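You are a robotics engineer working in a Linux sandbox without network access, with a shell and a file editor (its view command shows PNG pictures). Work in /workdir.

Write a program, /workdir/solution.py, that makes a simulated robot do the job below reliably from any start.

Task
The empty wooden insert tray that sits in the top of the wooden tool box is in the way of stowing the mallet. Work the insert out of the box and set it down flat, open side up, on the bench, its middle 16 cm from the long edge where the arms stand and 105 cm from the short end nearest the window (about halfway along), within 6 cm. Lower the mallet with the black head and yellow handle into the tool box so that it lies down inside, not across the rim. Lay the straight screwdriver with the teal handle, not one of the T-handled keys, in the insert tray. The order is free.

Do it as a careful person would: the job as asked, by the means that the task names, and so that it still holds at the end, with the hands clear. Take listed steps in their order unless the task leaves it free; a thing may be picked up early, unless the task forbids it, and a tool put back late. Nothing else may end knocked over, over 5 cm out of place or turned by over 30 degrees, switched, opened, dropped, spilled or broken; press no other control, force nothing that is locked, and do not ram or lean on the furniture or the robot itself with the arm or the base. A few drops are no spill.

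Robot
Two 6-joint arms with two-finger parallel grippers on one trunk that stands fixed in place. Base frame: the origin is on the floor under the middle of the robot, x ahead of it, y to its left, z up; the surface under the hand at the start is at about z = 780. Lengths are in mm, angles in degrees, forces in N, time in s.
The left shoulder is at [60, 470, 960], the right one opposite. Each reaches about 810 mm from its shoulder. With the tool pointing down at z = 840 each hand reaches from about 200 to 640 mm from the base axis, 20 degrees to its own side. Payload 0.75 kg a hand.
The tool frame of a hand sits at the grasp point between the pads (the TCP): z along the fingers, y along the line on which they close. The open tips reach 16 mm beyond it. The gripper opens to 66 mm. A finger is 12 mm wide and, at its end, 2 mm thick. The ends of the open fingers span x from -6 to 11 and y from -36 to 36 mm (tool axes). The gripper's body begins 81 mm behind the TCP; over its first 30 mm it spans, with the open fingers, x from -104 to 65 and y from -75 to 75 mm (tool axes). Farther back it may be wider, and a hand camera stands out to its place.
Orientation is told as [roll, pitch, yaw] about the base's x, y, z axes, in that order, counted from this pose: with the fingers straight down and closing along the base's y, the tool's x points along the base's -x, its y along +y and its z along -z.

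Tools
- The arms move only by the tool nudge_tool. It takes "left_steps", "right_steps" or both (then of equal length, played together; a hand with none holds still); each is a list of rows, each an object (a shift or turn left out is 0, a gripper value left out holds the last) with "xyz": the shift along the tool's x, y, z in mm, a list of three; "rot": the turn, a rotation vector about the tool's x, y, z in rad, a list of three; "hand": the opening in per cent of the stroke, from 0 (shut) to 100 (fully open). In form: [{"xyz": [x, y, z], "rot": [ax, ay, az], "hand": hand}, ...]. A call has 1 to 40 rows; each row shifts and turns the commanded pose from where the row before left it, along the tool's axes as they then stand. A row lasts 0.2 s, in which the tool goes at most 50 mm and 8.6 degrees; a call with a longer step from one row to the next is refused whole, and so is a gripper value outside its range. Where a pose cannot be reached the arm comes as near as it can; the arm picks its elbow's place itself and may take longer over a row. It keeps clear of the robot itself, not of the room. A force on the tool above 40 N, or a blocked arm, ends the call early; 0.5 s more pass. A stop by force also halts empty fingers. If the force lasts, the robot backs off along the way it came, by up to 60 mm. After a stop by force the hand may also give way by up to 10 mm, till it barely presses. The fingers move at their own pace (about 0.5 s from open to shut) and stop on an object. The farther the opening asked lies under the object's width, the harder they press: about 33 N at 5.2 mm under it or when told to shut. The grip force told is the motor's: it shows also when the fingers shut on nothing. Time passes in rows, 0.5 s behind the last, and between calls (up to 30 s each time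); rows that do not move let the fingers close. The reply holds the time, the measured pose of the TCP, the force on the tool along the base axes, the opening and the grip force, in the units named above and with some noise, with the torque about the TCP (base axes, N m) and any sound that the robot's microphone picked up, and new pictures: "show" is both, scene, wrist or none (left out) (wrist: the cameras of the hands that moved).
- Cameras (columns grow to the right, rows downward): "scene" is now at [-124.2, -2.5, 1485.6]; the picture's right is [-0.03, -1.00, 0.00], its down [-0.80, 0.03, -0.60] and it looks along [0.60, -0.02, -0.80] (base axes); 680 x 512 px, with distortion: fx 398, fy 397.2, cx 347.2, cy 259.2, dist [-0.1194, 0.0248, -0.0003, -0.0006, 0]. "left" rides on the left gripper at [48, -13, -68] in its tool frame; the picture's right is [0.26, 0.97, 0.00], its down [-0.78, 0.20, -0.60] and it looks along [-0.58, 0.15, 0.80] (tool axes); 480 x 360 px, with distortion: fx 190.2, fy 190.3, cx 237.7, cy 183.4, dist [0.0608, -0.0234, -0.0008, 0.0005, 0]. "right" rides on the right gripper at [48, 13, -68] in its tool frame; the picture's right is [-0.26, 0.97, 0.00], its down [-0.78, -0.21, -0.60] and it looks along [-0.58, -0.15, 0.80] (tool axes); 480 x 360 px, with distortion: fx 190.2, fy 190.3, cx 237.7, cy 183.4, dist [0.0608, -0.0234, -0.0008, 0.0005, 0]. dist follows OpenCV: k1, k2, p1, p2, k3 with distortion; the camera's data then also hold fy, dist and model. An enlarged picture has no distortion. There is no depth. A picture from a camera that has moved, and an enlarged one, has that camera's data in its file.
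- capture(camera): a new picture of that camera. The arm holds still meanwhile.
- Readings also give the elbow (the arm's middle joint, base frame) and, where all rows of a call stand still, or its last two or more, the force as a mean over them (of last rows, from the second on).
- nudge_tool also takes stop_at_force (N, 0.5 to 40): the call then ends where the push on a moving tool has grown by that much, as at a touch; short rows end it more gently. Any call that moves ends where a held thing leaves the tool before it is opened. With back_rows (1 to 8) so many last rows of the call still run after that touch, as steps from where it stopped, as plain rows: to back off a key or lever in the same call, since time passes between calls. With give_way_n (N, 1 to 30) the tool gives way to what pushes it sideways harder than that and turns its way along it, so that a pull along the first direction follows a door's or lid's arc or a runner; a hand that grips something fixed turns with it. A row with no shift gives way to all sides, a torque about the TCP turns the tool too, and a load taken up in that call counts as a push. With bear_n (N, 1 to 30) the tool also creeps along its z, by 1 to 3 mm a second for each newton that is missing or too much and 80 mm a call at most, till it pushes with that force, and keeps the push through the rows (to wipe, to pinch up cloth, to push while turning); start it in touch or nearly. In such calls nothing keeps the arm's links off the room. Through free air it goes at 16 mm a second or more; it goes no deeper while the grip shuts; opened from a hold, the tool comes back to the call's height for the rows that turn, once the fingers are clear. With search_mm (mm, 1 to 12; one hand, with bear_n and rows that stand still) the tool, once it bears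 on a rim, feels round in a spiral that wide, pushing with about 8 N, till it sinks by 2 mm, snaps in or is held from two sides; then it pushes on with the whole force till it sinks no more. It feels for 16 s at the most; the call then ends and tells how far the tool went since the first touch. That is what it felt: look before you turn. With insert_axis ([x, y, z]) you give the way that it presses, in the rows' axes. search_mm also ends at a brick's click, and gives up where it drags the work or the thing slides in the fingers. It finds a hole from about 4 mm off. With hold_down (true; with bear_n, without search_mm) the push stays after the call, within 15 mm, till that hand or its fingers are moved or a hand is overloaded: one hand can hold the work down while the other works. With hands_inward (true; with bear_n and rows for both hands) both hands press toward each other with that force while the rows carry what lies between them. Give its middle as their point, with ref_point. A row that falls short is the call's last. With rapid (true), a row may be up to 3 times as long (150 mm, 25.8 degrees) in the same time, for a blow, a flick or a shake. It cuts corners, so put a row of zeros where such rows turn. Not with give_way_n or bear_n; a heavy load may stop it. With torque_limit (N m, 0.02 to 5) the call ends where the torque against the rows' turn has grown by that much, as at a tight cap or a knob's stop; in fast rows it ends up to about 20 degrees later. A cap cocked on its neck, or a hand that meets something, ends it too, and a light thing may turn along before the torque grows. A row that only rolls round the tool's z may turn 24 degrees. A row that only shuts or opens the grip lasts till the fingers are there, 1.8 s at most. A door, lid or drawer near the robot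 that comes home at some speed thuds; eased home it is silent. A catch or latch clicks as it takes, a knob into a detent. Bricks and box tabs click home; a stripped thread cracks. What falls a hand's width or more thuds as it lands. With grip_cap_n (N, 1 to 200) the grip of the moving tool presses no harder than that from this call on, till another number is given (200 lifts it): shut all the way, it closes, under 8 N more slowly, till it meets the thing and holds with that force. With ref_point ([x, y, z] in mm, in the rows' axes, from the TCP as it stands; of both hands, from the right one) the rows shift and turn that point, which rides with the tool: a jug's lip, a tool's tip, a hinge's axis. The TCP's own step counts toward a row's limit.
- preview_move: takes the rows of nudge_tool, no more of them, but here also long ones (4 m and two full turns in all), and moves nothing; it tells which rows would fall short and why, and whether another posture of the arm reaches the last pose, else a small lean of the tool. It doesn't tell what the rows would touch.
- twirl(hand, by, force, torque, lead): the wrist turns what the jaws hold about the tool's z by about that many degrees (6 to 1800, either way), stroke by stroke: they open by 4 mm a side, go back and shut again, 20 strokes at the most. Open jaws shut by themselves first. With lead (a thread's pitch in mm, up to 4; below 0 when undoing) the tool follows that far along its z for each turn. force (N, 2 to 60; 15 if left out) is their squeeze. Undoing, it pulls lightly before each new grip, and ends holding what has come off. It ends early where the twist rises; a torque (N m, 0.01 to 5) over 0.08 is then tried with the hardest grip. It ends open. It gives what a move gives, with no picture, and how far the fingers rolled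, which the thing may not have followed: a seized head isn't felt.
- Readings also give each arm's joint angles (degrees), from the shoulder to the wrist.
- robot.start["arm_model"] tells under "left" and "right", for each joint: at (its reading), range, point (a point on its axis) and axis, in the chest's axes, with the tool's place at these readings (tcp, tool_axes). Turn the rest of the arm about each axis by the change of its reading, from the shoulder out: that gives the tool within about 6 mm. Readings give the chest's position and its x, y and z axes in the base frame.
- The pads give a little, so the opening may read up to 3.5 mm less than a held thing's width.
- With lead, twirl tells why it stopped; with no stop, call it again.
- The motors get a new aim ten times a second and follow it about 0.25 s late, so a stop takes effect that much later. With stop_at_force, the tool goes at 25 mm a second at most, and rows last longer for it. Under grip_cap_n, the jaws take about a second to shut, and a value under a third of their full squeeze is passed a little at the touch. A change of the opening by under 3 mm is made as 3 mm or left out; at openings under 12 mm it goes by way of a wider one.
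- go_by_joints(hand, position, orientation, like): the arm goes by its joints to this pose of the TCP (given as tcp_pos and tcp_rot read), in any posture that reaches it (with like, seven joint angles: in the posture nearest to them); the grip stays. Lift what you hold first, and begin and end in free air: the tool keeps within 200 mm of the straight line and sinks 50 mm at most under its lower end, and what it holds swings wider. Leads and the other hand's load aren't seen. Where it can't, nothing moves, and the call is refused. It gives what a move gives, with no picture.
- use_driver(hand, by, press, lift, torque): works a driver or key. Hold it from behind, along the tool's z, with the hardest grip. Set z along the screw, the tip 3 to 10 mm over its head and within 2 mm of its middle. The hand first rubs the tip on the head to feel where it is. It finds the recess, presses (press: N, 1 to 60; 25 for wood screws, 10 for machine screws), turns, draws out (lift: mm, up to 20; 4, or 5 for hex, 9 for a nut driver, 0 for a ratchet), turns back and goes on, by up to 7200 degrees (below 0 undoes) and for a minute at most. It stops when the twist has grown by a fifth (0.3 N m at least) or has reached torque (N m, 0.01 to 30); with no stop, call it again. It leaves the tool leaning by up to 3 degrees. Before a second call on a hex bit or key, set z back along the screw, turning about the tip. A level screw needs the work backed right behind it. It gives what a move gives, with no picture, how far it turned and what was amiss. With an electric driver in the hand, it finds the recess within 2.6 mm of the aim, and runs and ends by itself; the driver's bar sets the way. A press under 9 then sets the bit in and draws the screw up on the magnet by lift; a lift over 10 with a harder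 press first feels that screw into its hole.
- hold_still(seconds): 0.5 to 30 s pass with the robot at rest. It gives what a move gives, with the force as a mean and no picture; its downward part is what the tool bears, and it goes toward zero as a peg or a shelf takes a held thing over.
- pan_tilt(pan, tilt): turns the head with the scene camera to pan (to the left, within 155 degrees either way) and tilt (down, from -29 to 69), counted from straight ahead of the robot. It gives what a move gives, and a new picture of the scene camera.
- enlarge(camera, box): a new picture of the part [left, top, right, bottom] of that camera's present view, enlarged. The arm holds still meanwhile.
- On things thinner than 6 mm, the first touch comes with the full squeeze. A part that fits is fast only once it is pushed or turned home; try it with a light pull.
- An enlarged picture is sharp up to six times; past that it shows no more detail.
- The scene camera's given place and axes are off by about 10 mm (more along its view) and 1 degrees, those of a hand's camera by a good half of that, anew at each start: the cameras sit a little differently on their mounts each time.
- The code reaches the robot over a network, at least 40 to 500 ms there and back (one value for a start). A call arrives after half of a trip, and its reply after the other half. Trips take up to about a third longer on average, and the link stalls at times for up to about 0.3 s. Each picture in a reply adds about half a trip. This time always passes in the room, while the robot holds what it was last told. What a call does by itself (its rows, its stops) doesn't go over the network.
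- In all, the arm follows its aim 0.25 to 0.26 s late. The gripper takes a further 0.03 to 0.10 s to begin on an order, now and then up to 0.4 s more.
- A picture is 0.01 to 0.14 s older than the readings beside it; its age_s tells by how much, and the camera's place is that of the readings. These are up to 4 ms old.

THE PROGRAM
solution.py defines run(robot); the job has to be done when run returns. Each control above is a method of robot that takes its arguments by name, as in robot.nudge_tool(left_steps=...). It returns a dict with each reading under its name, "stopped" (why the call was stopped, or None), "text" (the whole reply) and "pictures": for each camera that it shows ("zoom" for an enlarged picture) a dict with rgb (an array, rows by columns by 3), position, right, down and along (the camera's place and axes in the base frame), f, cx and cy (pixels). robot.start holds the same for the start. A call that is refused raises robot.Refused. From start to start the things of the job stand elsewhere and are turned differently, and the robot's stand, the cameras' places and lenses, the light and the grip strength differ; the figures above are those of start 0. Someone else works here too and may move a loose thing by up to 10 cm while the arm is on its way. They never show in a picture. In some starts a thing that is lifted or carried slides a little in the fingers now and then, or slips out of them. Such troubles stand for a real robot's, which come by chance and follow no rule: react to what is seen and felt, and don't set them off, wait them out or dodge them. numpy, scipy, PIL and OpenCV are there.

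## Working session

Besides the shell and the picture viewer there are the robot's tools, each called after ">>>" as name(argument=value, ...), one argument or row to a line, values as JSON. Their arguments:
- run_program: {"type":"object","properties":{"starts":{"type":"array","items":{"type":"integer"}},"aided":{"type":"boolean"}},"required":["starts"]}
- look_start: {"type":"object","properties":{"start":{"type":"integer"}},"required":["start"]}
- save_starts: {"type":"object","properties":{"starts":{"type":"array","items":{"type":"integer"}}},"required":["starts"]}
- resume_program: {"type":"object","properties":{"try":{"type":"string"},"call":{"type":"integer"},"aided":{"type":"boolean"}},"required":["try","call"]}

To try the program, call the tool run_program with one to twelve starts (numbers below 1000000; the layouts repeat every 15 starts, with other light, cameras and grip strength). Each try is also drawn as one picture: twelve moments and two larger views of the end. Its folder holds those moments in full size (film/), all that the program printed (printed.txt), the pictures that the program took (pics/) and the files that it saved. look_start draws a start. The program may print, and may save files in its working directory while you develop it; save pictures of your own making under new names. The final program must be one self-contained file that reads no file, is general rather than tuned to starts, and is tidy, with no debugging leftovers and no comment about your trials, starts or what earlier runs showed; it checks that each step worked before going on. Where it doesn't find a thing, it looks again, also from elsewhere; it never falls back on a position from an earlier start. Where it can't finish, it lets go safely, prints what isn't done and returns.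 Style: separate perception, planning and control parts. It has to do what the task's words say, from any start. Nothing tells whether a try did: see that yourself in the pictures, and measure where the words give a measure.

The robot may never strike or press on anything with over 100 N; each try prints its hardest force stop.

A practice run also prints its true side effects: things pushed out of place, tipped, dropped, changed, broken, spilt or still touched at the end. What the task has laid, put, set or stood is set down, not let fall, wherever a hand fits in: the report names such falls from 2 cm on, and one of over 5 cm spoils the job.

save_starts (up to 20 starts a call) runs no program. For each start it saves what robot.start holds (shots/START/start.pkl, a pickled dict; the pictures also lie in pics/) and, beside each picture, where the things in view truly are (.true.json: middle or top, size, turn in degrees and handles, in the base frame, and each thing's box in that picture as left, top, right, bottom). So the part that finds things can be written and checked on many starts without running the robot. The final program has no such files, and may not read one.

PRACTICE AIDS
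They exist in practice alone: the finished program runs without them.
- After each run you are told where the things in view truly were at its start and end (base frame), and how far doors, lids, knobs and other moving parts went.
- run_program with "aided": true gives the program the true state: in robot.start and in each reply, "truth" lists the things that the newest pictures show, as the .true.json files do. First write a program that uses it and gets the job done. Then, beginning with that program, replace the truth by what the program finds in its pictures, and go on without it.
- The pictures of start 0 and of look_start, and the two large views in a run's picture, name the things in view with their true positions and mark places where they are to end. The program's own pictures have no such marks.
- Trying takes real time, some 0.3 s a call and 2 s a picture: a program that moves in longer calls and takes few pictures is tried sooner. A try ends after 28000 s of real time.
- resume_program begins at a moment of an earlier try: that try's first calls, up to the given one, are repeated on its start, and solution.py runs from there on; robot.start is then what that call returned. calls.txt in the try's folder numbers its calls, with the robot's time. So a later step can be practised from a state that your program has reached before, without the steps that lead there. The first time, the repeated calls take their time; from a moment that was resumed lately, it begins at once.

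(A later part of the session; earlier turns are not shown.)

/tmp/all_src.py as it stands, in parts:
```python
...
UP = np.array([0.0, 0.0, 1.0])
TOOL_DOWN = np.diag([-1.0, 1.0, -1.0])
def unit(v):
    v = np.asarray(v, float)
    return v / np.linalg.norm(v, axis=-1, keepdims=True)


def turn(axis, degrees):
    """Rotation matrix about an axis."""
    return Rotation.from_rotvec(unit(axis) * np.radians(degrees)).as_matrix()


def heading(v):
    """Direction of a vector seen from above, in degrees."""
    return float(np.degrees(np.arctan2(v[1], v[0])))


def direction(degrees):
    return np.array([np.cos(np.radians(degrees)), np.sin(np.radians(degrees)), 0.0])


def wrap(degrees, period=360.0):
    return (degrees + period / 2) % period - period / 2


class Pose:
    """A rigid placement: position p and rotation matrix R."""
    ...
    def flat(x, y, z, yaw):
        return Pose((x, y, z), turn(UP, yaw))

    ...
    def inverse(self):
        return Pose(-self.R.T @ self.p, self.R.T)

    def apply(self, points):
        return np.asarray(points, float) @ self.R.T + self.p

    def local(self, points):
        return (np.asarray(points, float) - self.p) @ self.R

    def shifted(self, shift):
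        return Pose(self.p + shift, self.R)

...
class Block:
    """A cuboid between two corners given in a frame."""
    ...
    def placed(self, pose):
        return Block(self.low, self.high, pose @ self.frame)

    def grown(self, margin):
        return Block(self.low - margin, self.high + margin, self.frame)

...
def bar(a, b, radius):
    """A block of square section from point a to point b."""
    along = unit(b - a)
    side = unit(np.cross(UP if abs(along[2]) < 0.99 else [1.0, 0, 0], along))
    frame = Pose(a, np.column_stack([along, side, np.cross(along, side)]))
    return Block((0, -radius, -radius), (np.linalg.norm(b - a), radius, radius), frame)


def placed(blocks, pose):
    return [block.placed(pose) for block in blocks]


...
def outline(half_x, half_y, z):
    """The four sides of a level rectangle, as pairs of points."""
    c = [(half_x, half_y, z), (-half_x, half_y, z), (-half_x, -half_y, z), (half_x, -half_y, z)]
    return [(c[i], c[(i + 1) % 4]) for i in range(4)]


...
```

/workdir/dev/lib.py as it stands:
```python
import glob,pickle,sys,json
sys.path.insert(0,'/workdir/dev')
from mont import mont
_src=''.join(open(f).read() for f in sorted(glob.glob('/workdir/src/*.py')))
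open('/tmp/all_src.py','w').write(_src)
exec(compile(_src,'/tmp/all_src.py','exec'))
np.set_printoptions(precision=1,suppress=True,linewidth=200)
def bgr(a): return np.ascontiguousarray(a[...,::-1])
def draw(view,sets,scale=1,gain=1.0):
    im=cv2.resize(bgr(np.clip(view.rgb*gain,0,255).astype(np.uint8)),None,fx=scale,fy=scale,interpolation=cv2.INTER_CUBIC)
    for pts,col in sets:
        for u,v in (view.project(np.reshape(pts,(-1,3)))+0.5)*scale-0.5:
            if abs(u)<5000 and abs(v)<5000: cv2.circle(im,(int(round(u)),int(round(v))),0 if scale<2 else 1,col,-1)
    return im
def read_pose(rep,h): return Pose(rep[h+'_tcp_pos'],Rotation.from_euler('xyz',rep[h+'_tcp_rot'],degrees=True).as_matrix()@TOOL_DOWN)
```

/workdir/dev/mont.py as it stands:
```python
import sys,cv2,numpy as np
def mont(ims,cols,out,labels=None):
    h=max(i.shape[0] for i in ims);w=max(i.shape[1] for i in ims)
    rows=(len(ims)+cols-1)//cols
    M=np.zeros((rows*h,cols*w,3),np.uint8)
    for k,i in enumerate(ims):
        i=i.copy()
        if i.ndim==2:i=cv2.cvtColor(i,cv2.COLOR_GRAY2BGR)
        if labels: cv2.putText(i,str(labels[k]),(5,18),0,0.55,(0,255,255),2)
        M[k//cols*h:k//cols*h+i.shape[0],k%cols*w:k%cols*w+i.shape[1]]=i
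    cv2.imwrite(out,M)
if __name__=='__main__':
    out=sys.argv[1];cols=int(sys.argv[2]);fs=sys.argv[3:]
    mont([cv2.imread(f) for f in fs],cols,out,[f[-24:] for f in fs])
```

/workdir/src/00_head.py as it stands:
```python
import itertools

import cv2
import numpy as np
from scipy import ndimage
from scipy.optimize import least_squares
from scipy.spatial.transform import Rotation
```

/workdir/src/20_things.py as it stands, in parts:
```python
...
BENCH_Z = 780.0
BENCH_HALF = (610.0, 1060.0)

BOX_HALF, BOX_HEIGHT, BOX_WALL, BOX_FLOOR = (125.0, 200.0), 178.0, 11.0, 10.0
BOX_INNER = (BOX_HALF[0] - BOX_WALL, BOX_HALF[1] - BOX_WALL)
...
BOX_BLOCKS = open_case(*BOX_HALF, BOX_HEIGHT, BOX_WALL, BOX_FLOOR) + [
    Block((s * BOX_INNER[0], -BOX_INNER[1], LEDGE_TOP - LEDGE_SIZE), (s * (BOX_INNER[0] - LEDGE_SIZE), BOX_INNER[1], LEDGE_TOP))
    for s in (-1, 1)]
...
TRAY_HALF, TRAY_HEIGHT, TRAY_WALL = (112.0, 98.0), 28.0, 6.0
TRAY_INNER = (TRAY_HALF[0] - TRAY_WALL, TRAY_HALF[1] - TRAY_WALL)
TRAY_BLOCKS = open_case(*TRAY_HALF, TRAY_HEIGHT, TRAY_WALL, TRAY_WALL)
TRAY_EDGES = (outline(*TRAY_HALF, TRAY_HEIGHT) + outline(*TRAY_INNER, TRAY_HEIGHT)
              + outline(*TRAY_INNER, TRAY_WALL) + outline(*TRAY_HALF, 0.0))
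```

View /workdir/view/a.png

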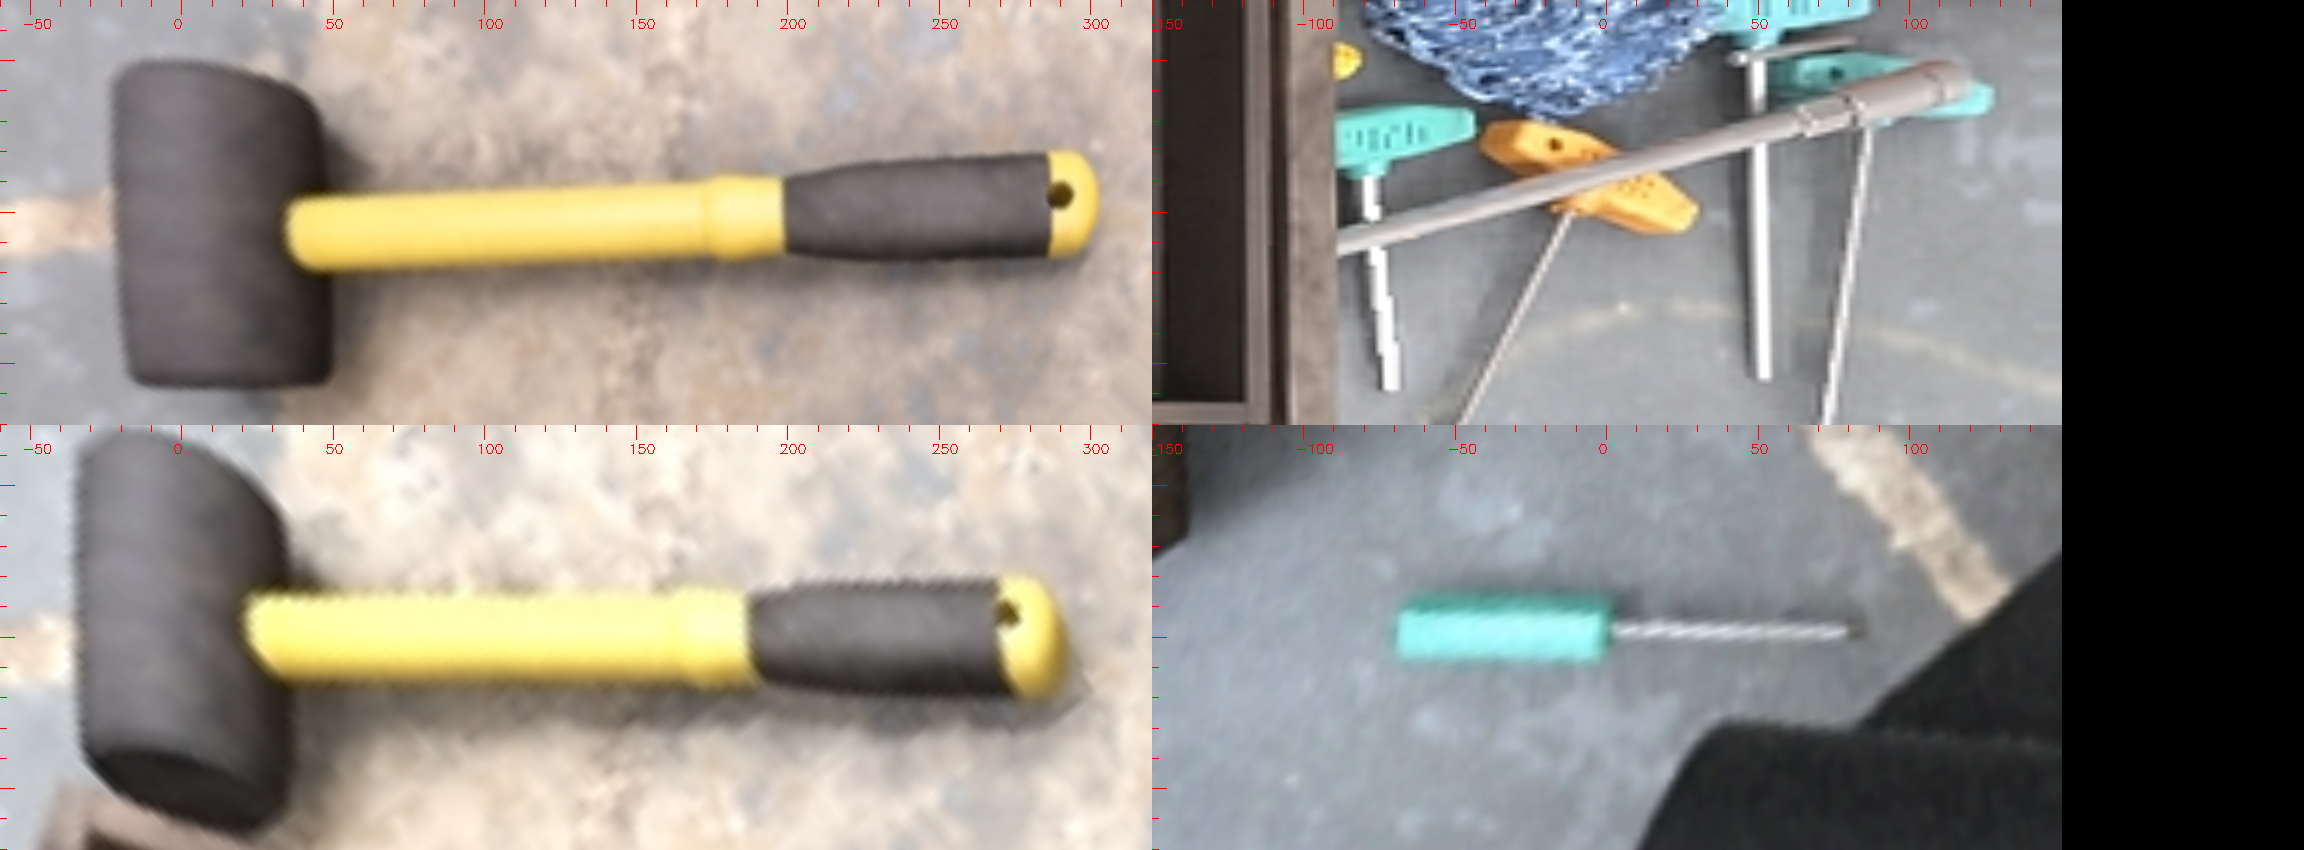

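```bash
cd /workdir; python3 - <<'E'
s=open('src/20_things.py').read()
s+='''# Mallet: origin in the middle of the head, x along the handle. Handle parts are (from, to, radius).
HEAD_RADIUS, HEAD_HALF = 29.0, 50.5
SHAFT, GRIP, CAP = (29.0, 188.0, 11.5), (188.0, 273.0, 15.5), (273.0, 290.0, 14.0)
MALLET_DROOP = 3.0
MALLET_BLOCKS = [Block((-HEAD_RADIUS, -HEAD_HALF, -12), (HEAD_RADIUS, HEAD_HALF, 12), Pose(R=turn([0, 1, 0], a)))
                 for a in (0, 45, 90, 135)] + [Block((a, -r, -r), (b, r, r)) for a, b, r in (SHAFT, GRIP, CAP)]

# Screwdriver: origin in the middle of the handle, x toward the tip.
HANDLE, BLADE = (-35.0, 35.0, 9.0), (35.0, 120.0, 2.3)
DRIVER_BLOCKS = [Block((a, -r, -r), (b, r, r)) for a, b, r in (HANDLE, BLADE)]


def lying_mallet(x, y, yaw, floor=BENCH_Z):
    return Pose((x, y, floor + HEAD_RADIUS), turn(UP, yaw) @ turn([0, 1, 0], MALLET_DROOP))


def lying_driver(x, y, yaw, floor=BENCH_Z):
    return Pose.flat(x, y, floor + HANDLE[2], yaw)


'''
s=s.replace('"""\n\n\n# Mallet','"""\n\n# Mallet').replace("outline(*TRAY_HALF, 0.0))\n\n\n","outline(*TRAY_HALF, 0.0))\n\n")
open('src/20_things.py','w').write(s)
E
cat > src/25_robot_shape.py <<'E'
# The robot: its hand in the tool frame, its stand in the base frame.
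TIP, STROKE = 17.0, 66.0
PALM_BLOCKS = [Block((-28, -75, -116), (26, 75, -81)), Block((-104, -26, -140), (-28, 26, -84)),
               Block((42, -24, -88), (65, 24, -67)), Block((-36, -36, -215), (36, 36, -116))]
STAND_BLOCKS = [Block((-200, -640, 700), (182, 640, 838))] + [
    Block((-30, s * 385, 838), (145, s * 555, 985)) for s in (-1, 1)]


def finger_blocks(opening):
    steps = ((TIP, 2, -4, 10, 7), (2, -14, -8, 15, 14), (-14, -32, -11, 20, 23), (-32, -81, -18, 30, 42))
    return [Block((x0, s * opening / 2, z0), (x1, s * (opening / 2 + thick), z1))
            for s in (-1, 1) for z0, z1, x0, x1, thick in steps]


def fingertips(opening):
    return np.array([(x, s * (opening / 2 + 1), TIP) for x in (-3, 9) for s in (-1, 1)])


def arm_blocks(shoulder, elbow, wrist):
    return [bar(shoulder, elbow, 60), bar(elbow, wrist, 28), bar(wrist + 0.4 * (elbow - wrist), wrist, 42),
            Block(elbow - 75, elbow + 75)]


def skin(blocks, step):
    return np.concatenate([block.skin(step) for block in blocks])


E
cat > src/50_kinematics.py <<'E'
# ----------------------------------------------------------------------------
# Planning: reach, clearance and routes
# ----------------------------------------------------------------------------

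class Track:
    """Tool poses at short steps along straight legs through the given poses."""

    def __init__(self, poses, mm=20.0, degrees=8.0):
        points, turns = [poses[0].p[None]], [poses[0].R[None]]
        for a, b in zip(poses, poses[1:]):
            spin = Rotation.from_matrix(a.R.T @ b.R).as_rotvec()
            count = int(np.ceil(max(np.linalg.norm(b.p - a.p) / mm, np.degrees(np.linalg.norm(spin)) / degrees, 1e-6)))
            shares = np.arange(1, count + 1)[:, None] / count
            points.append(a.p + shares * (b.p - a.p))
            turns.append(a.R @ Rotation.from_rotvec(shares * spin).as_matrix())
        self.p, self.R = np.concatenate(points), np.concatenate(turns)

    def poses(self):
        return [Pose(p, R) for p, R in zip(self.p, self.R)]

    def carry(self, points):
        return points @ self.R.transpose(0, 2, 1) + self.p[:, None]


class Kinematics:
    """One arm: waist, shoulder, elbow and a spherical wrist, in its elbow-up posture."""

    def __init__(self, start, side):
        model = start["arm_model"][side]
        points = np.array(model["point"]) + start["chest position"]
        self.shoulder, elbow, wrist = points[1], points[3], points[5]
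        self.upper, self.fore = np.linalg.norm(elbow - self.shoulder), np.linalg.norm(wrist - elbow)
        self.hand = np.linalg.norm(np.array(model["tcp"]) + start["chest position"] - wrist)
        self.sense = np.sign(model["axis"][0][2])
        self.limits = np.array(model["range"])[[0, 1, 3, 4, 5, 6]]
        self.crook = np.radians(model["at"][3]) - np.arccos(unit(elbow - self.shoulder) @ unit(wrist - elbow))

    def solve(self, track):
        """Elbows, wrists, spare reach (mm) and spare joint travel (degrees) along a track."""
        wrists = track.p - self.hand * track.R[:, :, 2]
        d = wrists - self.shoulder
        span = np.linalg.norm(d, axis=1)
        longest = self.upper + self.fore
        spare = np.minimum(longest - span, np.hypot(d[:, 0], d[:, 1]) - 150)
        s = np.clip(span, 100, longest - 0.01)
        way = np.arctan2(d[:, 1], d[:, 0])
        lean = np.arccos(d[:, 2] / span) - np.arccos((self.upper ** 2 + s ** 2 - self.fore ** 2) / (2 * self.upper * s))
        bend = np.arccos((s ** 2 - self.upper ** 2 - self.fore ** 2) / (2 * self.upper * self.fore))
        elbows = self.shoulder + self.upper * np.c_[np.sin(lean) * np.cos(way), np.sin(lean) * np.sin(way), np.cos(lean)]
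        M = Rotation.from_euler("ZY", np.c_[way, lean + bend]).as_matrix().transpose(0, 2, 1) @ track.R
        joints = np.degrees(np.c_[self.sense * way, lean - self.crook, bend + self.crook,
                                  self.sense * np.unwrap(np.arctan2(M[:, 1, 2], M[:, 0, 2])),
                                  np.arccos(np.clip(M[:, 2, 2], -1, 1)),
                                  self.sense * np.unwrap(np.arctan2(M[:, 2, 1], -M[:, 2, 0]))])
        travel = np.minimum(joints - self.limits[:, 0], self.limits[:, 1] - joints).min(axis=1)
        return elbows, wrists, spare, np.minimum(travel, joints[:, 4] - 12)


class Room:
    """Tells how much room an arm has along a track: 1 is ample, 0 is touching or out of reach.

    Walls are kept clear of by everything. Fingers and load may touch the close blocks, and the rest
    of the arm may come nearer to these than to walls.
    """

    AMPLE_GAP, AMPLE_REACH, AMPLE_TRAVEL = 25.0, 30.0, 10.0
    PALM = skin(PALM_BLOCKS, 22)
    FOREARM_SHARES = np.linspace(0, 1, 11)[:, None]
    FOREARM_RADII = np.array([40, 40, 40, 40, 38, 26, 26, 26, 50, 55, 55])

    def __init__(self, kinematics, walls, close=(), opening=STROKE, load=None):
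        self.kinematics, self.walls, self.close = kinematics, list(walls), list(close)
        self.soft = skin(finger_blocks(opening), 25)
        if load is not None:
            self.soft = np.concatenate([self.soft, load])

    def reach(self, track):
        _, _, spare, travel = self.kinematics.solve(track)
        return np.minimum(spare / self.AMPLE_REACH, travel / self.AMPLE_TRAVEL)

    def gap(self, track):
        elbows, wrists, _, _ = self.kinematics.solve(track)
        forearm = wrists[:, None] + self.FOREARM_SHARES * (elbows - wrists)[:, None]
        palm = track.carry(self.PALM)
        hand = np.concatenate([palm, track.carry(self.soft)], axis=1)
        return np.min([self.nearest(self.walls, hand), self.nearest(self.close, palm) + 12,
                       self.nearest(self.walls + self.close, forearm, self.FOREARM_RADII)], axis=0)

    @staticmethod
    def nearest(blocks, points, radii=0.0):
        gap = np.full(len(points), 100.0)
        middle = points.mean(axis=1)
        extent = np.linalg.norm(points - middle[:, None], axis=2).max(axis=1) + np.max(radii)
        for block in blocks:
            near = block.distance(middle) - extent < np.minimum(gap, 50)
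            if near.any():
                gap[near] = np.minimum(gap[near], (block.distance(points[near]) - radii).min(axis=1))
        return gap

    def ease(self, poses, wanted=-np.inf):
        """The least room on the way through the poses; an upper bound of it once it falls below wanted."""
        track = Track(poses)
        reach = min(1.0, self.reach(track).min())
        return reach if reach <= wanted else min(reach, self.gap(track).min() / self.AMPLE_GAP)


def leaning_tool(position, yaw, pitch=0.0, roll=0.0):
    """A tool pose with its x toward yaw; pitch leans the wrist that way, roll leans it sideways."""
    return Pose(position, turn(UP, yaw + 180) @ turn([1, 0, 0], roll) @ turn([0, 1, 0], -pitch) @ TOOL_DOWN)


def backed(tool, distance):
    return tool.shifted(-distance * tool.R[:, 2])


def plan_route(room, start, goal, count=90):
    """Poses from start to goal that keep clear and stay high, turning the tool mainly about the vertical."""
    rng = np.random.default_rng(1)
    ends = Track([start]), Track([goal])
    least_gap = min(10.0, *(room.gap(end)[0] - 2 for end in ends))
    least_reach = min(0.3, *(room.reach(end)[0] - 0.05 for end in ends))

    def cost(a, b):
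        track = Track([a, b], 30.0, 12.0)
        reach = room.reach(track)
        if reach.min() < least_reach:
            return np.inf
        gap = room.gap(track)
        if gap.min() < least_gap:
            return np.inf
        unease = (np.maximum(0, 1 - gap / 45) ** 2 * 12 + np.maximum(0, 1 - reach) ** 2 * 4
                  + np.clip((BENCH_Z + 160 - track.p[:, 2]) / 160, 0, 1) * 2)
        return length(a, b) * (1 + unease.mean())

    def length(a, b):
        distance, angle = a.gap(b)
        return np.hypot(distance, 1.5 * angle) + 15

    if cost(start, goal) < 1.15 * length(start, goal):
        return [start, goal]
    nodes = [start, goal]
    for _ in range(count * 12):
        base = nodes[rng.integers(2)]
        inward = (room.kinematics.shoulder - base.p) * [1, 1, 0]
        if rng.random() < 0.4:
            position, spin = base.p + inward * rng.uniform(0, 0.3) + UP * rng.uniform(10, 200), rng.normal(0, 10)
        else:
            position = start.p + rng.random() * (goal.p - start.p) + inward * rng.uniform(0, 0.35) + rng.normal(0, 50, 3)
            position[2], spin = rng.uniform(BENCH_Z + 100, BENCH_Z + 340), rng.uniform(-180, 180)
        node = Pose(position, turn(UP, spin) @ base.R)
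        if room.ease([node], 0.6) > 0.6:
            nodes.append(node)
            if len(nodes) == count:
                break
    costs = np.array([[length(a, b) for b in nodes] for a in nodes])
    known = np.zeros(costs.shape, bool)
    for _ in range(1500):
        total, before = dijkstra(costs, indices=0, return_predecessors=True)
        if not np.isfinite(total[1]):
            return None
        path = [1]
        while path[0] != 0:
            path.insert(0, before[path[0]])
        unknown = [(i, j) for i, j in zip(path, path[1:]) if not known[i, j]]
        if not unknown:
            return [nodes[i] for i in path]
        for i, j in unknown:
            costs[i, j] = costs[j, i] = cost(nodes[i], nodes[j])
            known[i, j] = known[j, i] = True
    return None


E
sed -i 's/from scipy.optimize import least_squares/from scipy.sparse.csgraph import dijkstra/' src/00_head.py
sed -i 's/^import itertools/import itertools\nfrom dataclasses import dataclass/' src/00_head.py
cat > src/60_grasps.py <<'E'
# ----------------------------------------------------------------------------
# Planning: how to take each thing and where to put it
# ----------------------------------------------------------------------------

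APPROACH = 45.0
LEAST_EASE = 0.25
SHAPES = {"box": BOX_BLOCKS, "tray": TRAY_BLOCKS, "mallet": MALLET_BLOCKS, "screwdriver": DRIVER_BLOCKS}
BENCH_BLOCK = Block((-2000, -2000, BENCH_Z - 100), (2000, 2000, BENCH_Z))


@dataclass
class Pick:
    """Grip at tool with the jaws coming in opened so far; the thing then has the pose held in the tool frame."""
    tool: Pose
    held: Pose
    opening: float
    rise: float
    cost: float

    @property
    def ready(self):
        return backed(self.tool, APPROACH)

    @property
    def lifted(self):
        return self.tool.shifted(self.rise * UP)


@dataclass
class Place:
    """Poses of the thing: above its place, and at rest."""
    above: Pose
    rest: Pose
    cost: float


class Scene:
    """Where the things are, as far as known."""

    def __init__(self):
        self.poses = {}
        self.bench = None

    def blocks(self, *left_out):
        return [block for name, pose in self.poses.items() if name not in left_out for block in placed(SHAPES[name], pose)]

    def holds(self, case, point):
        """Whether a point lies over the inside of the box or the tray."""
        inner = BOX_INNER if case == "box" else TRAY_INNER
        return case in self.poses and bool((np.abs(self.poses[case].local(point)[:2]) < inner).all())

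    @property
    def tray_goal(self):
        return self.bench.apply((GOAL_FROM_EDGE, GOAL_FROM_END, 0.0))

    def sort_blocks(self, name, at):
        """Splits what surrounds a thing at a place into walls, and surfaces that it may rest on."""
        walls, close = list(STAND_BLOCKS), [BENCH_BLOCK]
        for other, pose in self.poses.items():
            blocks = placed(SHAPES[other], pose)
            if other == name or (other, name) == ("screwdriver", "tray") and self.holds("tray", pose.p):
                continue
            if other in ("box", "tray") and self.holds(other, at.p):
                close.append(blocks.pop(0))
            walls += blocks
        return walls, close


def touching(tool, opening, height):
    """The tool moved up or down till its lowest fingertip is at that height."""
    return tool.shifted(UP * (height - tool.apply(fingertips(opening))[:, 2].min()))


def tray_picks(scene):
    """Pinches on the middle of a wall, with the tool leaning along that wall."""
    tray = scene.poses["tray"]
    rise = 45.0
    if scene.holds("box", tray.p):
        rise = max(rise, BENCH_Z + BOX_HEIGHT + 18 - tray.p[2])
    for side, flip, pitch in itertools.product(range(4), (0, 180), range(-35, 36, 5)):
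        middle = direction(90 * side) * (TRAY_HALF[side % 2] - TRAY_WALL / 2)
        tool = touching(leaning_tool(middle, 90 * side + 90 + flip, pitch), 0, TRAY_WALL + 1)
        pinch = tool.p + tool.R[:, 2] * (tool.p[2] - 17) / -tool.R[2, 2]
        tool = tool.shifted((middle - pinch) * [1, 1, 0])
        yield Pick(tray @ tool, tool.inverse(), 40.0, rise, 0.003 * abs(pitch) + 0.03 * (side % 2 == 0))


def tray_places(scene, held):
    goal, yaw = scene.tray_goal, scene.bench.yaw
    offsets = [(x, y) for x in (-25, -12, 0, 12, 25) for y in (-15, 0, 12, 24, 34) if np.hypot(x, y) < 36]
    for (x, y), quarter, skew in itertools.product(offsets, range(4), (0, -8, 8)):
        rest = Pose(goal + scene.bench.R @ (x, y, 0), turn(UP, yaw + 90 * quarter + skew))
        yield Place(rest.shifted(70 * UP), rest, (np.hypot(x, y) / 60) ** 2 + 0.01 * abs(skew))


def mallet_picks(scene):
    """Pinches on the shaft near the mallet's balance point."""
    mallet = scene.poses["mallet"]
    level = Pose(mallet.p, turn(UP, mallet.yaw) @ turn([0, 1, 0], -np.degrees(np.arcsin(mallet.R[2, 0]))))
    rise = 35.0
    for along, flip, pitch, depth in itertools.product((58, 68, 80), (0, 180), range(-35, 36, 5), (-2, 5)):
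        tool = backed(leaning_tool((along, 0, 0), flip, pitch), depth)
        cost = 0.004 * abs(pitch) + 0.007 * abs(along - 60) + 0.012 * depth
        yield Pick(level @ tool, (mallet.inverse() @ level @ tool).inverse(), 60.0, rise, cost)


def mallet_places(scene, held):
    """Lengthwise in the box; where the reach is short the head dips in first."""
    box = scene.poses["box"]
    middle = (CAP[1] - HEAD_RADIUS) / 2
    for end, shift, across, dip, skew in itertools.product((90, -90), (0, 8, -8), (0, -10), (0, 10, 20, 30), (0, -6, 6)):
        head = direction(end) * shift + (across, 0, 0) - direction(end + skew) * middle
        rest = box @ lying_mallet(head[0], head[1], end + skew, BOX_FLOOR)
        above = Pose(rest.p, rest.R @ turn([0, 1, 0], -dip - MALLET_DROOP))
        above.p[2] = box.p[2] + BOX_HEIGHT + HEAD_RADIUS + 25
        yield Place(above, rest, 0.004 * (abs(shift) + abs(across) + dip + 2 * abs(skew)))


def mallet_rests(scene, held):
    """Places on the bench to the side of the box, for taking the mallet anew."""
    box = scene.poses["box"]
    for x, y, yaw in itertools.product((420, 470), (-150, -190), (0, 180)):
        rest = lying_mallet(x, box.p[1] - BOX_HALF[1] + y, yaw)
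        rest = rest.shifted(-direction(yaw) * 100)
        yield Place(rest.shifted(50 * UP), rest, 0.0)


def driver_picks(scene):
    """Pinches on the handle; jaws that come in askew turn the screwdriver as they shut."""
    driver = scene.poses["screwdriver"]
    floor = driver.p[2] - HANDLE[2]
    for along, flip, pitch, roll, skew in itertools.product(
            (6, -18, 22), (0, 180), range(-40, 41, 10), (0, -10, 10, -18, 18), (0, -15, 15, -30, 30)):
        point = driver.apply((along, 0, 0))
        opening = 46.0 if roll == 0 else 36.0
        tool = touching(leaning_tool(point, driver.yaw + flip + skew, pitch, roll), opening, floor + 1)
        pinch = tool.p + tool.R[:, 2] * (tool.p[2] - point[2]) / -tool.R[2, 2] + 3 * tool.R[:, 0]
        tool = tool.shifted((point - pinch) * [1, 1, 0])
        turned = Pose(point - direction(driver.yaw + skew) * along, turn(UP, driver.yaw + skew))
        cost = 0.003 * abs(pitch) + 0.0009 * roll ** 2 + 0.00025 * skew ** 2 + 0.004 * abs(along - 6)
        yield Pick(tool, tool.inverse() @ turned, opening, 30.0, cost)


def driver_places(scene, held):
    tray = scene.poses["tray"]
    middle = (BLADE[1] + HANDLE[0]) / 2
    for yaw, shift in itertools.product(range(0, 360, 15), (0, 15, -15)):
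        origin = direction(yaw) * (shift - middle)
        rest = tray @ lying_driver(origin[0], origin[1], yaw, TRAY_WALL)
        yield Place(rest.shifted(55 * UP), rest, 0.003 * abs(shift) + 0.001 * abs(wrap(yaw - 45, 90)))


class Planner:
    """Chooses grips, places, viewpoints and routes for one arm."""

    def __init__(self, kinematics, scene):
        self.kinematics, self.scene = kinematics, scene

    def load(self, name, held):
        return held.apply(skin(SHAPES[name], 25))

    def pick_ease(self, name, pick, wanted):
        walls, close = self.scene.sort_blocks(name, self.scene.poses[name])
        close += placed(SHAPES[name], self.scene.poses[name])
        room = Room(self.kinematics, walls, close, pick.opening)
        if name == "tray" and self.scene.holds("box", self.scene.poses["tray"].p):
            room.close += room.walls[len(STAND_BLOCKS):]
            room.walls = [wall.grown(-14) for wall in room.walls]
        return room.ease([pick.ready, pick.tool, pick.lifted], wanted)

    def best_place(self, name, held, places, limit=np.inf, near=None):
        """The place with the lowest price, and that price; lack of room counts toward it."""
        best, load, grip = None, self.load(name, held), held.inverse()
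        rooms = {}
        options = sorted(places(self.scene, held), key=lambda place: place.cost)
        for place in options:
            cost = place.cost + (0.0 if near is None else 0.002 * near.gap(place.above @ grip)[1])
            if cost >= limit:
                continue
            key = tuple(self.scene.holds(case, place.rest.p) for case in ("box", "tray"))
            if key not in rooms:
                rooms[key] = Room(self.kinematics, *self.scene.sort_blocks(name, place.rest), 36.0, load)
            wanted = max(LEAST_EASE, 1 + cost - limit)
            ease = rooms[key].ease([place.above @ grip, place.rest @ grip], wanted)
            if ease > wanted:
                best, limit = place, cost + 1 - ease
        return best, limit

    def best_pick(self, name, picks, places, near=None):
        """The grip that best serves both taking the thing and putting it in one of the places, or None."""
        options = []
        reach_only = Room(self.kinematics, [])
        for pick in picks(self.scene):
            reach = min(1.0, reach_only.reach(Track([pick.ready, pick.tool, pick.lifted], 100.0)).min())
            cost = pick.cost + (0.0 if near is None else 0.01 * sum(near.gap(pick.tool)))
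            if reach > LEAST_EASE:
                options.append((cost + 1 - reach, cost, pick))
        best, limit, tried = None, np.inf, 0
        for bound, cost, pick in sorted(options, key=lambda option: option[0]):
            if bound >= limit or (tried > 12 and best):
                break
            ease = self.pick_ease(name, pick, max(LEAST_EASE, 1 + cost - limit))
            if ease <= LEAST_EASE or cost + 1 - ease >= limit:
                continue
            tried += 1
            place, price = self.best_place(name, pick.held, places, limit - (cost + 1 - ease))
            if place:
                best, limit = pick, cost + 1 - ease + price
        return best, limit


E
python3 - <<'E'
s=open('/workdir/src/20_things.py').read()
s=s.replace("BENCH_HALF = (610.0, 1060.0)","BENCH_SIZE = (1220.0, 2120.0)\nGOAL_FROM_EDGE, GOAL_FROM_END, GOAL_TOLERANCE = 160.0, 1050.0, 60.0")
open('/workdir/src/20_things.py','w').write(s)
E
cat >> dev/lib.py <<'E'
def truth_of(things,T=None):
    T={} if T is None else T
    for t in things:
        if 'centre' in t or t['name']=='stone workbench':T[t['name']]=t
    return T
def shot_truth(i):
    T={}
    for c in ['scene','left','right']: truth_of(json.load(open(f'/workdir/shots/{i}/pics/000_{c}.true.json'))['things'],T)
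    return T
def true_scene(T):
    s=Scene();b=T['wooden tool box'];t=T['tool tray']
    s.poses['box']=Pose.flat(*b['centre'][:2],780,b['yaw']+90)@Pose((-7,0,0));s.poses['tray']=Pose.flat(*t['centre'][:2],t['centre'][2]-14,t['yaw']+90)
    if 'rubber mallet' in T:
        m=T['rubber mallet'];c=np.array(m['centre'])+direction(m['yaw'])*130.5;s.poses['mallet']=lying_mallet(c[0],c[1],m['yaw']+180,m['foot_top_z'][0])
    if 'teal screwdriver' in T:
        m=T['teal screwdriver'];c=np.array(m['centre'])-direction(m['yaw'])*42.5;s.poses['screwdriver']=lying_driver(c[0],c[1],m['yaw'],m['foot_top_z'][0])
    w=T['stone workbench']['top'];s.bench=Pose.flat(w[0]-610,w[1]-1060,780,0)
    return s
def desc(tool):
    z=tool.R[:,2];return f"{tool.p} xyaw {heading(tool.R[:,0]):.0f} tilt {np.degrees(np.arccos(-z[2])):.0f} to {heading(-z):.0f}"
E
cat > dev/t8.py <<'E'
from lib import *
import time
for i in range(15):
    st=pickle.load(open(f'shots/{i}/start.pkl','rb'));s=true_scene(shot_truth(i))
    for name,h,picks,places in(('tray','left',tray_picks,tray_places),('mallet','right',mallet_picks,mallet_places),('screwdriver','left',driver_picks,driver_places)):
        t0=time.time();P=Planner(Kinematics(st,h),s)
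        pick,price=P.best_pick(name,picks,places)
        if pick is None: print(i,name,'NONE',round(time.time()-t0,1));s.poses[name]=Pose(s.tray_goal) if name=='tray' else s.poses[name];continue
        place,pp=P.best_place(name,pick.held,places)
        print(i,name[:4],f'{price:.2f} pe {P.pick_ease(name,pick,-9):.2f} le {1+place.cost-pp:.2f}',desc(pick.tool),'->',desc(place.rest@pick.held.inverse()),(place.rest.p-s.tray_goal)[:2] if name=='tray' else f'c{place.cost:.2f}',round(time.time()-t0,1))
        s.poses[name]=place.rest
E
python3 dev/t8.py
```

```text
0 tray 0.12 pe 1.00 le 1.00 [336.9 -26.  951.7] xyaw -0 tilt 25 to 180 -> [341.1 425.  803.7] xyaw 180 tilt 25 to -0 [-12.   0.] 0.5
0 mall 0.03 pe 1.00 le 1.00 [ 548.6 -340.   804. ] xyaw -160 tilt 13 to -160 -> [340. -93. 814.] xyaw 90 tilt 13 to 90 c0.00 0.9
0 scre 0.63 pe 0.46 le 1.00 [493.4 294.5 801. ] xyaw 89 tilt 10 to -1 -> [367.4 303.6 807. ] xyaw 135 tilt 10 to 45 c0.00 4.7
1 tray 0.12 pe 0.99 le 1.00 [383.6 -26.  954.1] xyaw 180 tilt 35 to 180 -> [305.  336.4 806.1] xyaw 90 tilt 35 to 90 [0. 0.] 0.3
1 mall 0.07 pe 1.00 le 1.00 [ 655.8 -321.3  804.1] xyaw -140 tilt 17 to -140 -> [390.  -92.  814.1] xyaw -90 tilt 17 to -90 c0.00 0.5
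1 scre 0.02 pe 0.98 le 1.00 [588.6 255.5 798. ] xyaw -89 tilt 0 to -180 -> [376.3 353.7 804. ] xyaw 135 tilt 0 to -180 c0.00 0.4
2 tray 0.04 pe 1.00 le 1.00 [388.1  24.  952.2] xyaw -0 tilt 15 to 180 -> [401.9 475.  804.2] xyaw 180 tilt 15 to -0 [0. 0.] 0.2
2 mall 0.63 pe 1.00 le 0.62 [ 661.2 -303.2  803.5] xyaw 178 tilt 18 to 178 -> [380.  -41.2 813.5] xyaw 90 tilt 18 to 90 c0.15 0.6
2 scre 0.09 pe 1.00 le 1.00 [678.9 308.2 800.2] xyaw 168 tilt 30 to 168 -> [423.1 403.1 806.2] xyaw -135 tilt 30 to -135 c0.00 0.4
3 tray 0.08 pe 0.99 le 1.00 [336.9 -26.  951.7] xyaw -0 tilt 25 to 180 -> [353.1 425.  803.7] xyaw 180 tilt 25 to -0 [0. 0.] 0.2
3 mall 0.14 pe 1.00 le 1.00 [ 510.2 -303.7  802.8] xyaw 3 tilt 8 to 3 -> [340.  -70.9 812.8] xyaw 90 tilt 8 to 90 c0.00 0.7
3 scre 0.00 pe 1.00 le 1.00 [581.7 249.1 798. ] xyaw -6 tilt 0 to -180 -> [377.9 357.9 804. ] xyaw -135 tilt 0 to -180 c0.00 0.4
4 tray 0.09 pe 1.00 le 1.00 [436.4  24.  951.2] xyaw -0 tilt 30 to 180 -> [453.6 475.  803.2] xyaw 180 tilt 30 to -0 [0. 0.] 0.2
4 mall 0.07 pe 1.00 le 1.00 [ 604.6 -296.   804.1] xyaw 168 tilt 17 to 168 -> [440.  -42.  814.1] xyaw -90 tilt 17 to -90 c0.00 0.5
4 scre 0.12 pe 1.00 le 1.00 [649.6 323.9 802.3] xyaw 88 tilt 14 to 135 -> [477.9 404.5 808.3] xyaw -137 tilt 14 to -90 c0.00 0.4
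5 tray 0.09 pe 1.00 le 1.00 [329.4 -30.  951.2] xyaw -0 tilt 30 to 180 -> [353.6 425.  803.2] xyaw 180 tilt 30 to -0 [0. 0.] 0.3
5 mall 0.01 pe 1.00 le 1.00 [ 646.3 -402.1  804. ] xyaw -12 tilt 8 to 168 -> [333.  -96.9 814. ] xyaw -90 tilt 8 to 90 c0.00 0.1
5 scre 0.00 pe 1.00 le 1.00 [545.7 335.8 798. ] xyaw -115 tilt 0 to -180 -> [377.9 357.9 804. ] xyaw -135 tilt 0 to -180 c0.00 0.4
6 tray 0.12 pe 0.99 le 1.00 [383.6 -26.  954.1] xyaw 180 tilt 35 to 180 -> [305.  336.4 806.1] xyaw 90 tilt 35 to 90 [0. 0.] 0.3
6 mall 0.03 pe 1.00 le 1.00 [ 576.6 -325.8  803.4] xyaw -165 tilt 3 to -165 -> [390.  -82.7 813.4] xyaw 90 tilt 3 to 90 c0.00 0.7
6 scre 0.15 pe 1.00 le 1.00 [645.2 253.8 803.1] xyaw -143 tilt 22 to -173 -> [377.8 304.  809.1] xyaw 49 tilt 22 to 19 c0.00 0.5
7 tray 0.78 pe 0.32 le 1.00 [436.  -26.  950.6] xyaw -0 tilt 35 to 180 -> [454.  425.  802.6] xyaw 180 tilt 35 to -0 [0. 0.] 0.2
7 mall 0.31 pe 0.72 le 1.00 [ 497.8 -313.8  804. ] xyaw -177 tilt 7 to -177 -> [440.  -92.3 814. ] xyaw -90 tilt 7 to -90 c0.00 1.0
7 scre 0.40 pe 0.75 le 1.00 [625.6 326.3 798.3] xyaw 53 tilt 10 to -127 -> [467.7 347.7 804.3] xyaw -135 tilt 10 to 45 c0.00 1.5
8 tray 0.04 pe 1.00 le 1.00 [388.1  24.  952.2] xyaw -0 tilt 15 to 180 -> [401.9 475.  804.2] xyaw 180 tilt 15 to -0 [0. 0.] 0.2
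8 mallet NONE 0.1
8 scre 0.09 pe 1.00 le 1.00 [580.6 384.2 801. ] xyaw -95 tilt 10 to -5 -> [429.4 406.4 807. ] xyaw -135 tilt 10 to -45 c0.00 0.6
9 tray 0.12 pe 0.98 le 1.00 [383.6 -26.  954.1] xyaw 180 tilt 35 to 180 -> [305.  336.4 806.1] xyaw 90 tilt 35 to 90 [0. 0.] 0.3
9 mall -0.01 pe 1.00 le 1.00 [ 546.4 -332.6  804. ] xyaw -170 tilt 3 to 10 -> [390.  -92.7 814. ] xyaw -90 tilt 3 to 90 c0.00 0.1
9 scre 0.27 pe 1.00 le 1.00 [702.1 260.2 802.8] xyaw -155 tilt 41 to -175 -> [382.9 308.9 808.8] xyaw 53 tilt 41 to 33 c0.00 0.5
10 tray 0.12 pe 0.99 le 1.00 [383.6 -26.  954.1] xyaw 180 tilt 35 to 180 -> [305.  336.4 806.1] xyaw 90 tilt 35 to 90 [0. 0.] 0.3
10 mall 0.11 pe 1.00 le 1.00 [ 522.  -311.5  803.5] xyaw -18 tilt 13 to -18 -> [390.  -83.  813.5] xyaw 90 tilt 13 to 90 c0.04 0.9
10 scre 0.18 pe 1.00 le 1.00 [709.7 230.4 799.8] xyaw 170 tilt 40 to 170 -> [379.  309.  805.8] xyaw 45 tilt 40 to 45 c0.00 0.5
11 tray 0.09 pe 1.00 le 1.00 [436.4  24.  951.2] xyaw -0 tilt 30 to 180 -> [453.6 475.  803.2] xyaw 180 tilt 30 to -0 [0. 0.] 0.3
11 mall 0.07 pe 1.00 le 1.00 [ 535.2 -356.   804.1] xyaw -176 tilt 17 to -176 -> [440.  -42.  814.1] xyaw -90 tilt 17 to -90 c0.00 0.5
11 scre 0.15 pe 1.00 le 1.00 [665.1 275.2 800.2] xyaw 121 tilt 30 to 121 -> [473.1 403.1 806.2] xyaw -135 tilt 30 to -135 c0.00 0.5
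12 tray 0.32 pe 0.99 le 0.88 [318.3 -52.7 954.1] xyaw 178 tilt 35 to 178 -> [267.  298.4 806.1] xyaw 90 tilt 35 to 90 [12. 12.] 1.3
12 mall 0.01 pe 1.00 le 1.00 [ 607.5 -348.5  804. ] xyaw 178 tilt 2 to 178 -> [ 322.5 -119.2  814. ] xyaw -92 tilt 2 to -92 c0.00 0.1
12 scre 0.09 pe 1.00 le 1.00 [608.1 234.8 801. ] xyaw -127 tilt 10 to 143 -> [388.4 321.4 807. ] xyaw -135 tilt 10 to 135 c0.00 0.5
13 tray 0.12 pe 1.00 le 1.00 [336.9 -26.  951.7] xyaw -0 tilt 25 to 180 -> [341.1 425.  803.7] xyaw 180 tilt 25 to -0 [-12.   0.] 0.5
13 mall 0.03 pe 1.00 le 1.00 [ 664.9 -377.7  804. ] xyaw 166 tilt 13 to 166 -> [340. -93. 814.] xyaw 90 tilt 13 to 90 c0.00 0.1
13 scre 0.00 pe 1.00 le 1.00 [559.3 376.1 798. ] xyaw -128 tilt 0 to -180 -> [365.9 357.9 804. ] xyaw -135 tilt 0 to -180 c0.00 0.5
14 tray 0.10 pe 0.98 le 1.00 [335.7 -26.  954.2] xyaw 180 tilt 25 to 180 -> [445.  325.7 806.2] xyaw -90 tilt 25 to -90 [0. 0.] 0.4
14 mall 0.01 pe 1.00 le 1.00 [ 624.8 -320.8  804. ] xyaw -3 tilt 8 to 177 -> [340.  -92.9 814. ] xyaw -90 tilt 8 to 90 c0.00 0.2
14 scre 0.00 pe 1.00 le 1.00 [593.1 283.1 798. ] xyaw -156 tilt nan to -180 -> [377.9 302.1 804. ] xyaw 135 tilt nan to -180 c0.00 0.5/workdir/dev/lib.py:35: RuntimeWarning: invalid value encountered in arccos
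  z=tool.R[:,2];return f"{tool.p} xyaw {heading(tool.R[:,0]):.0f} tilt {np.degrees(np.arccos(-z[2])):.0f} to {heading(-z):.0f}"
```

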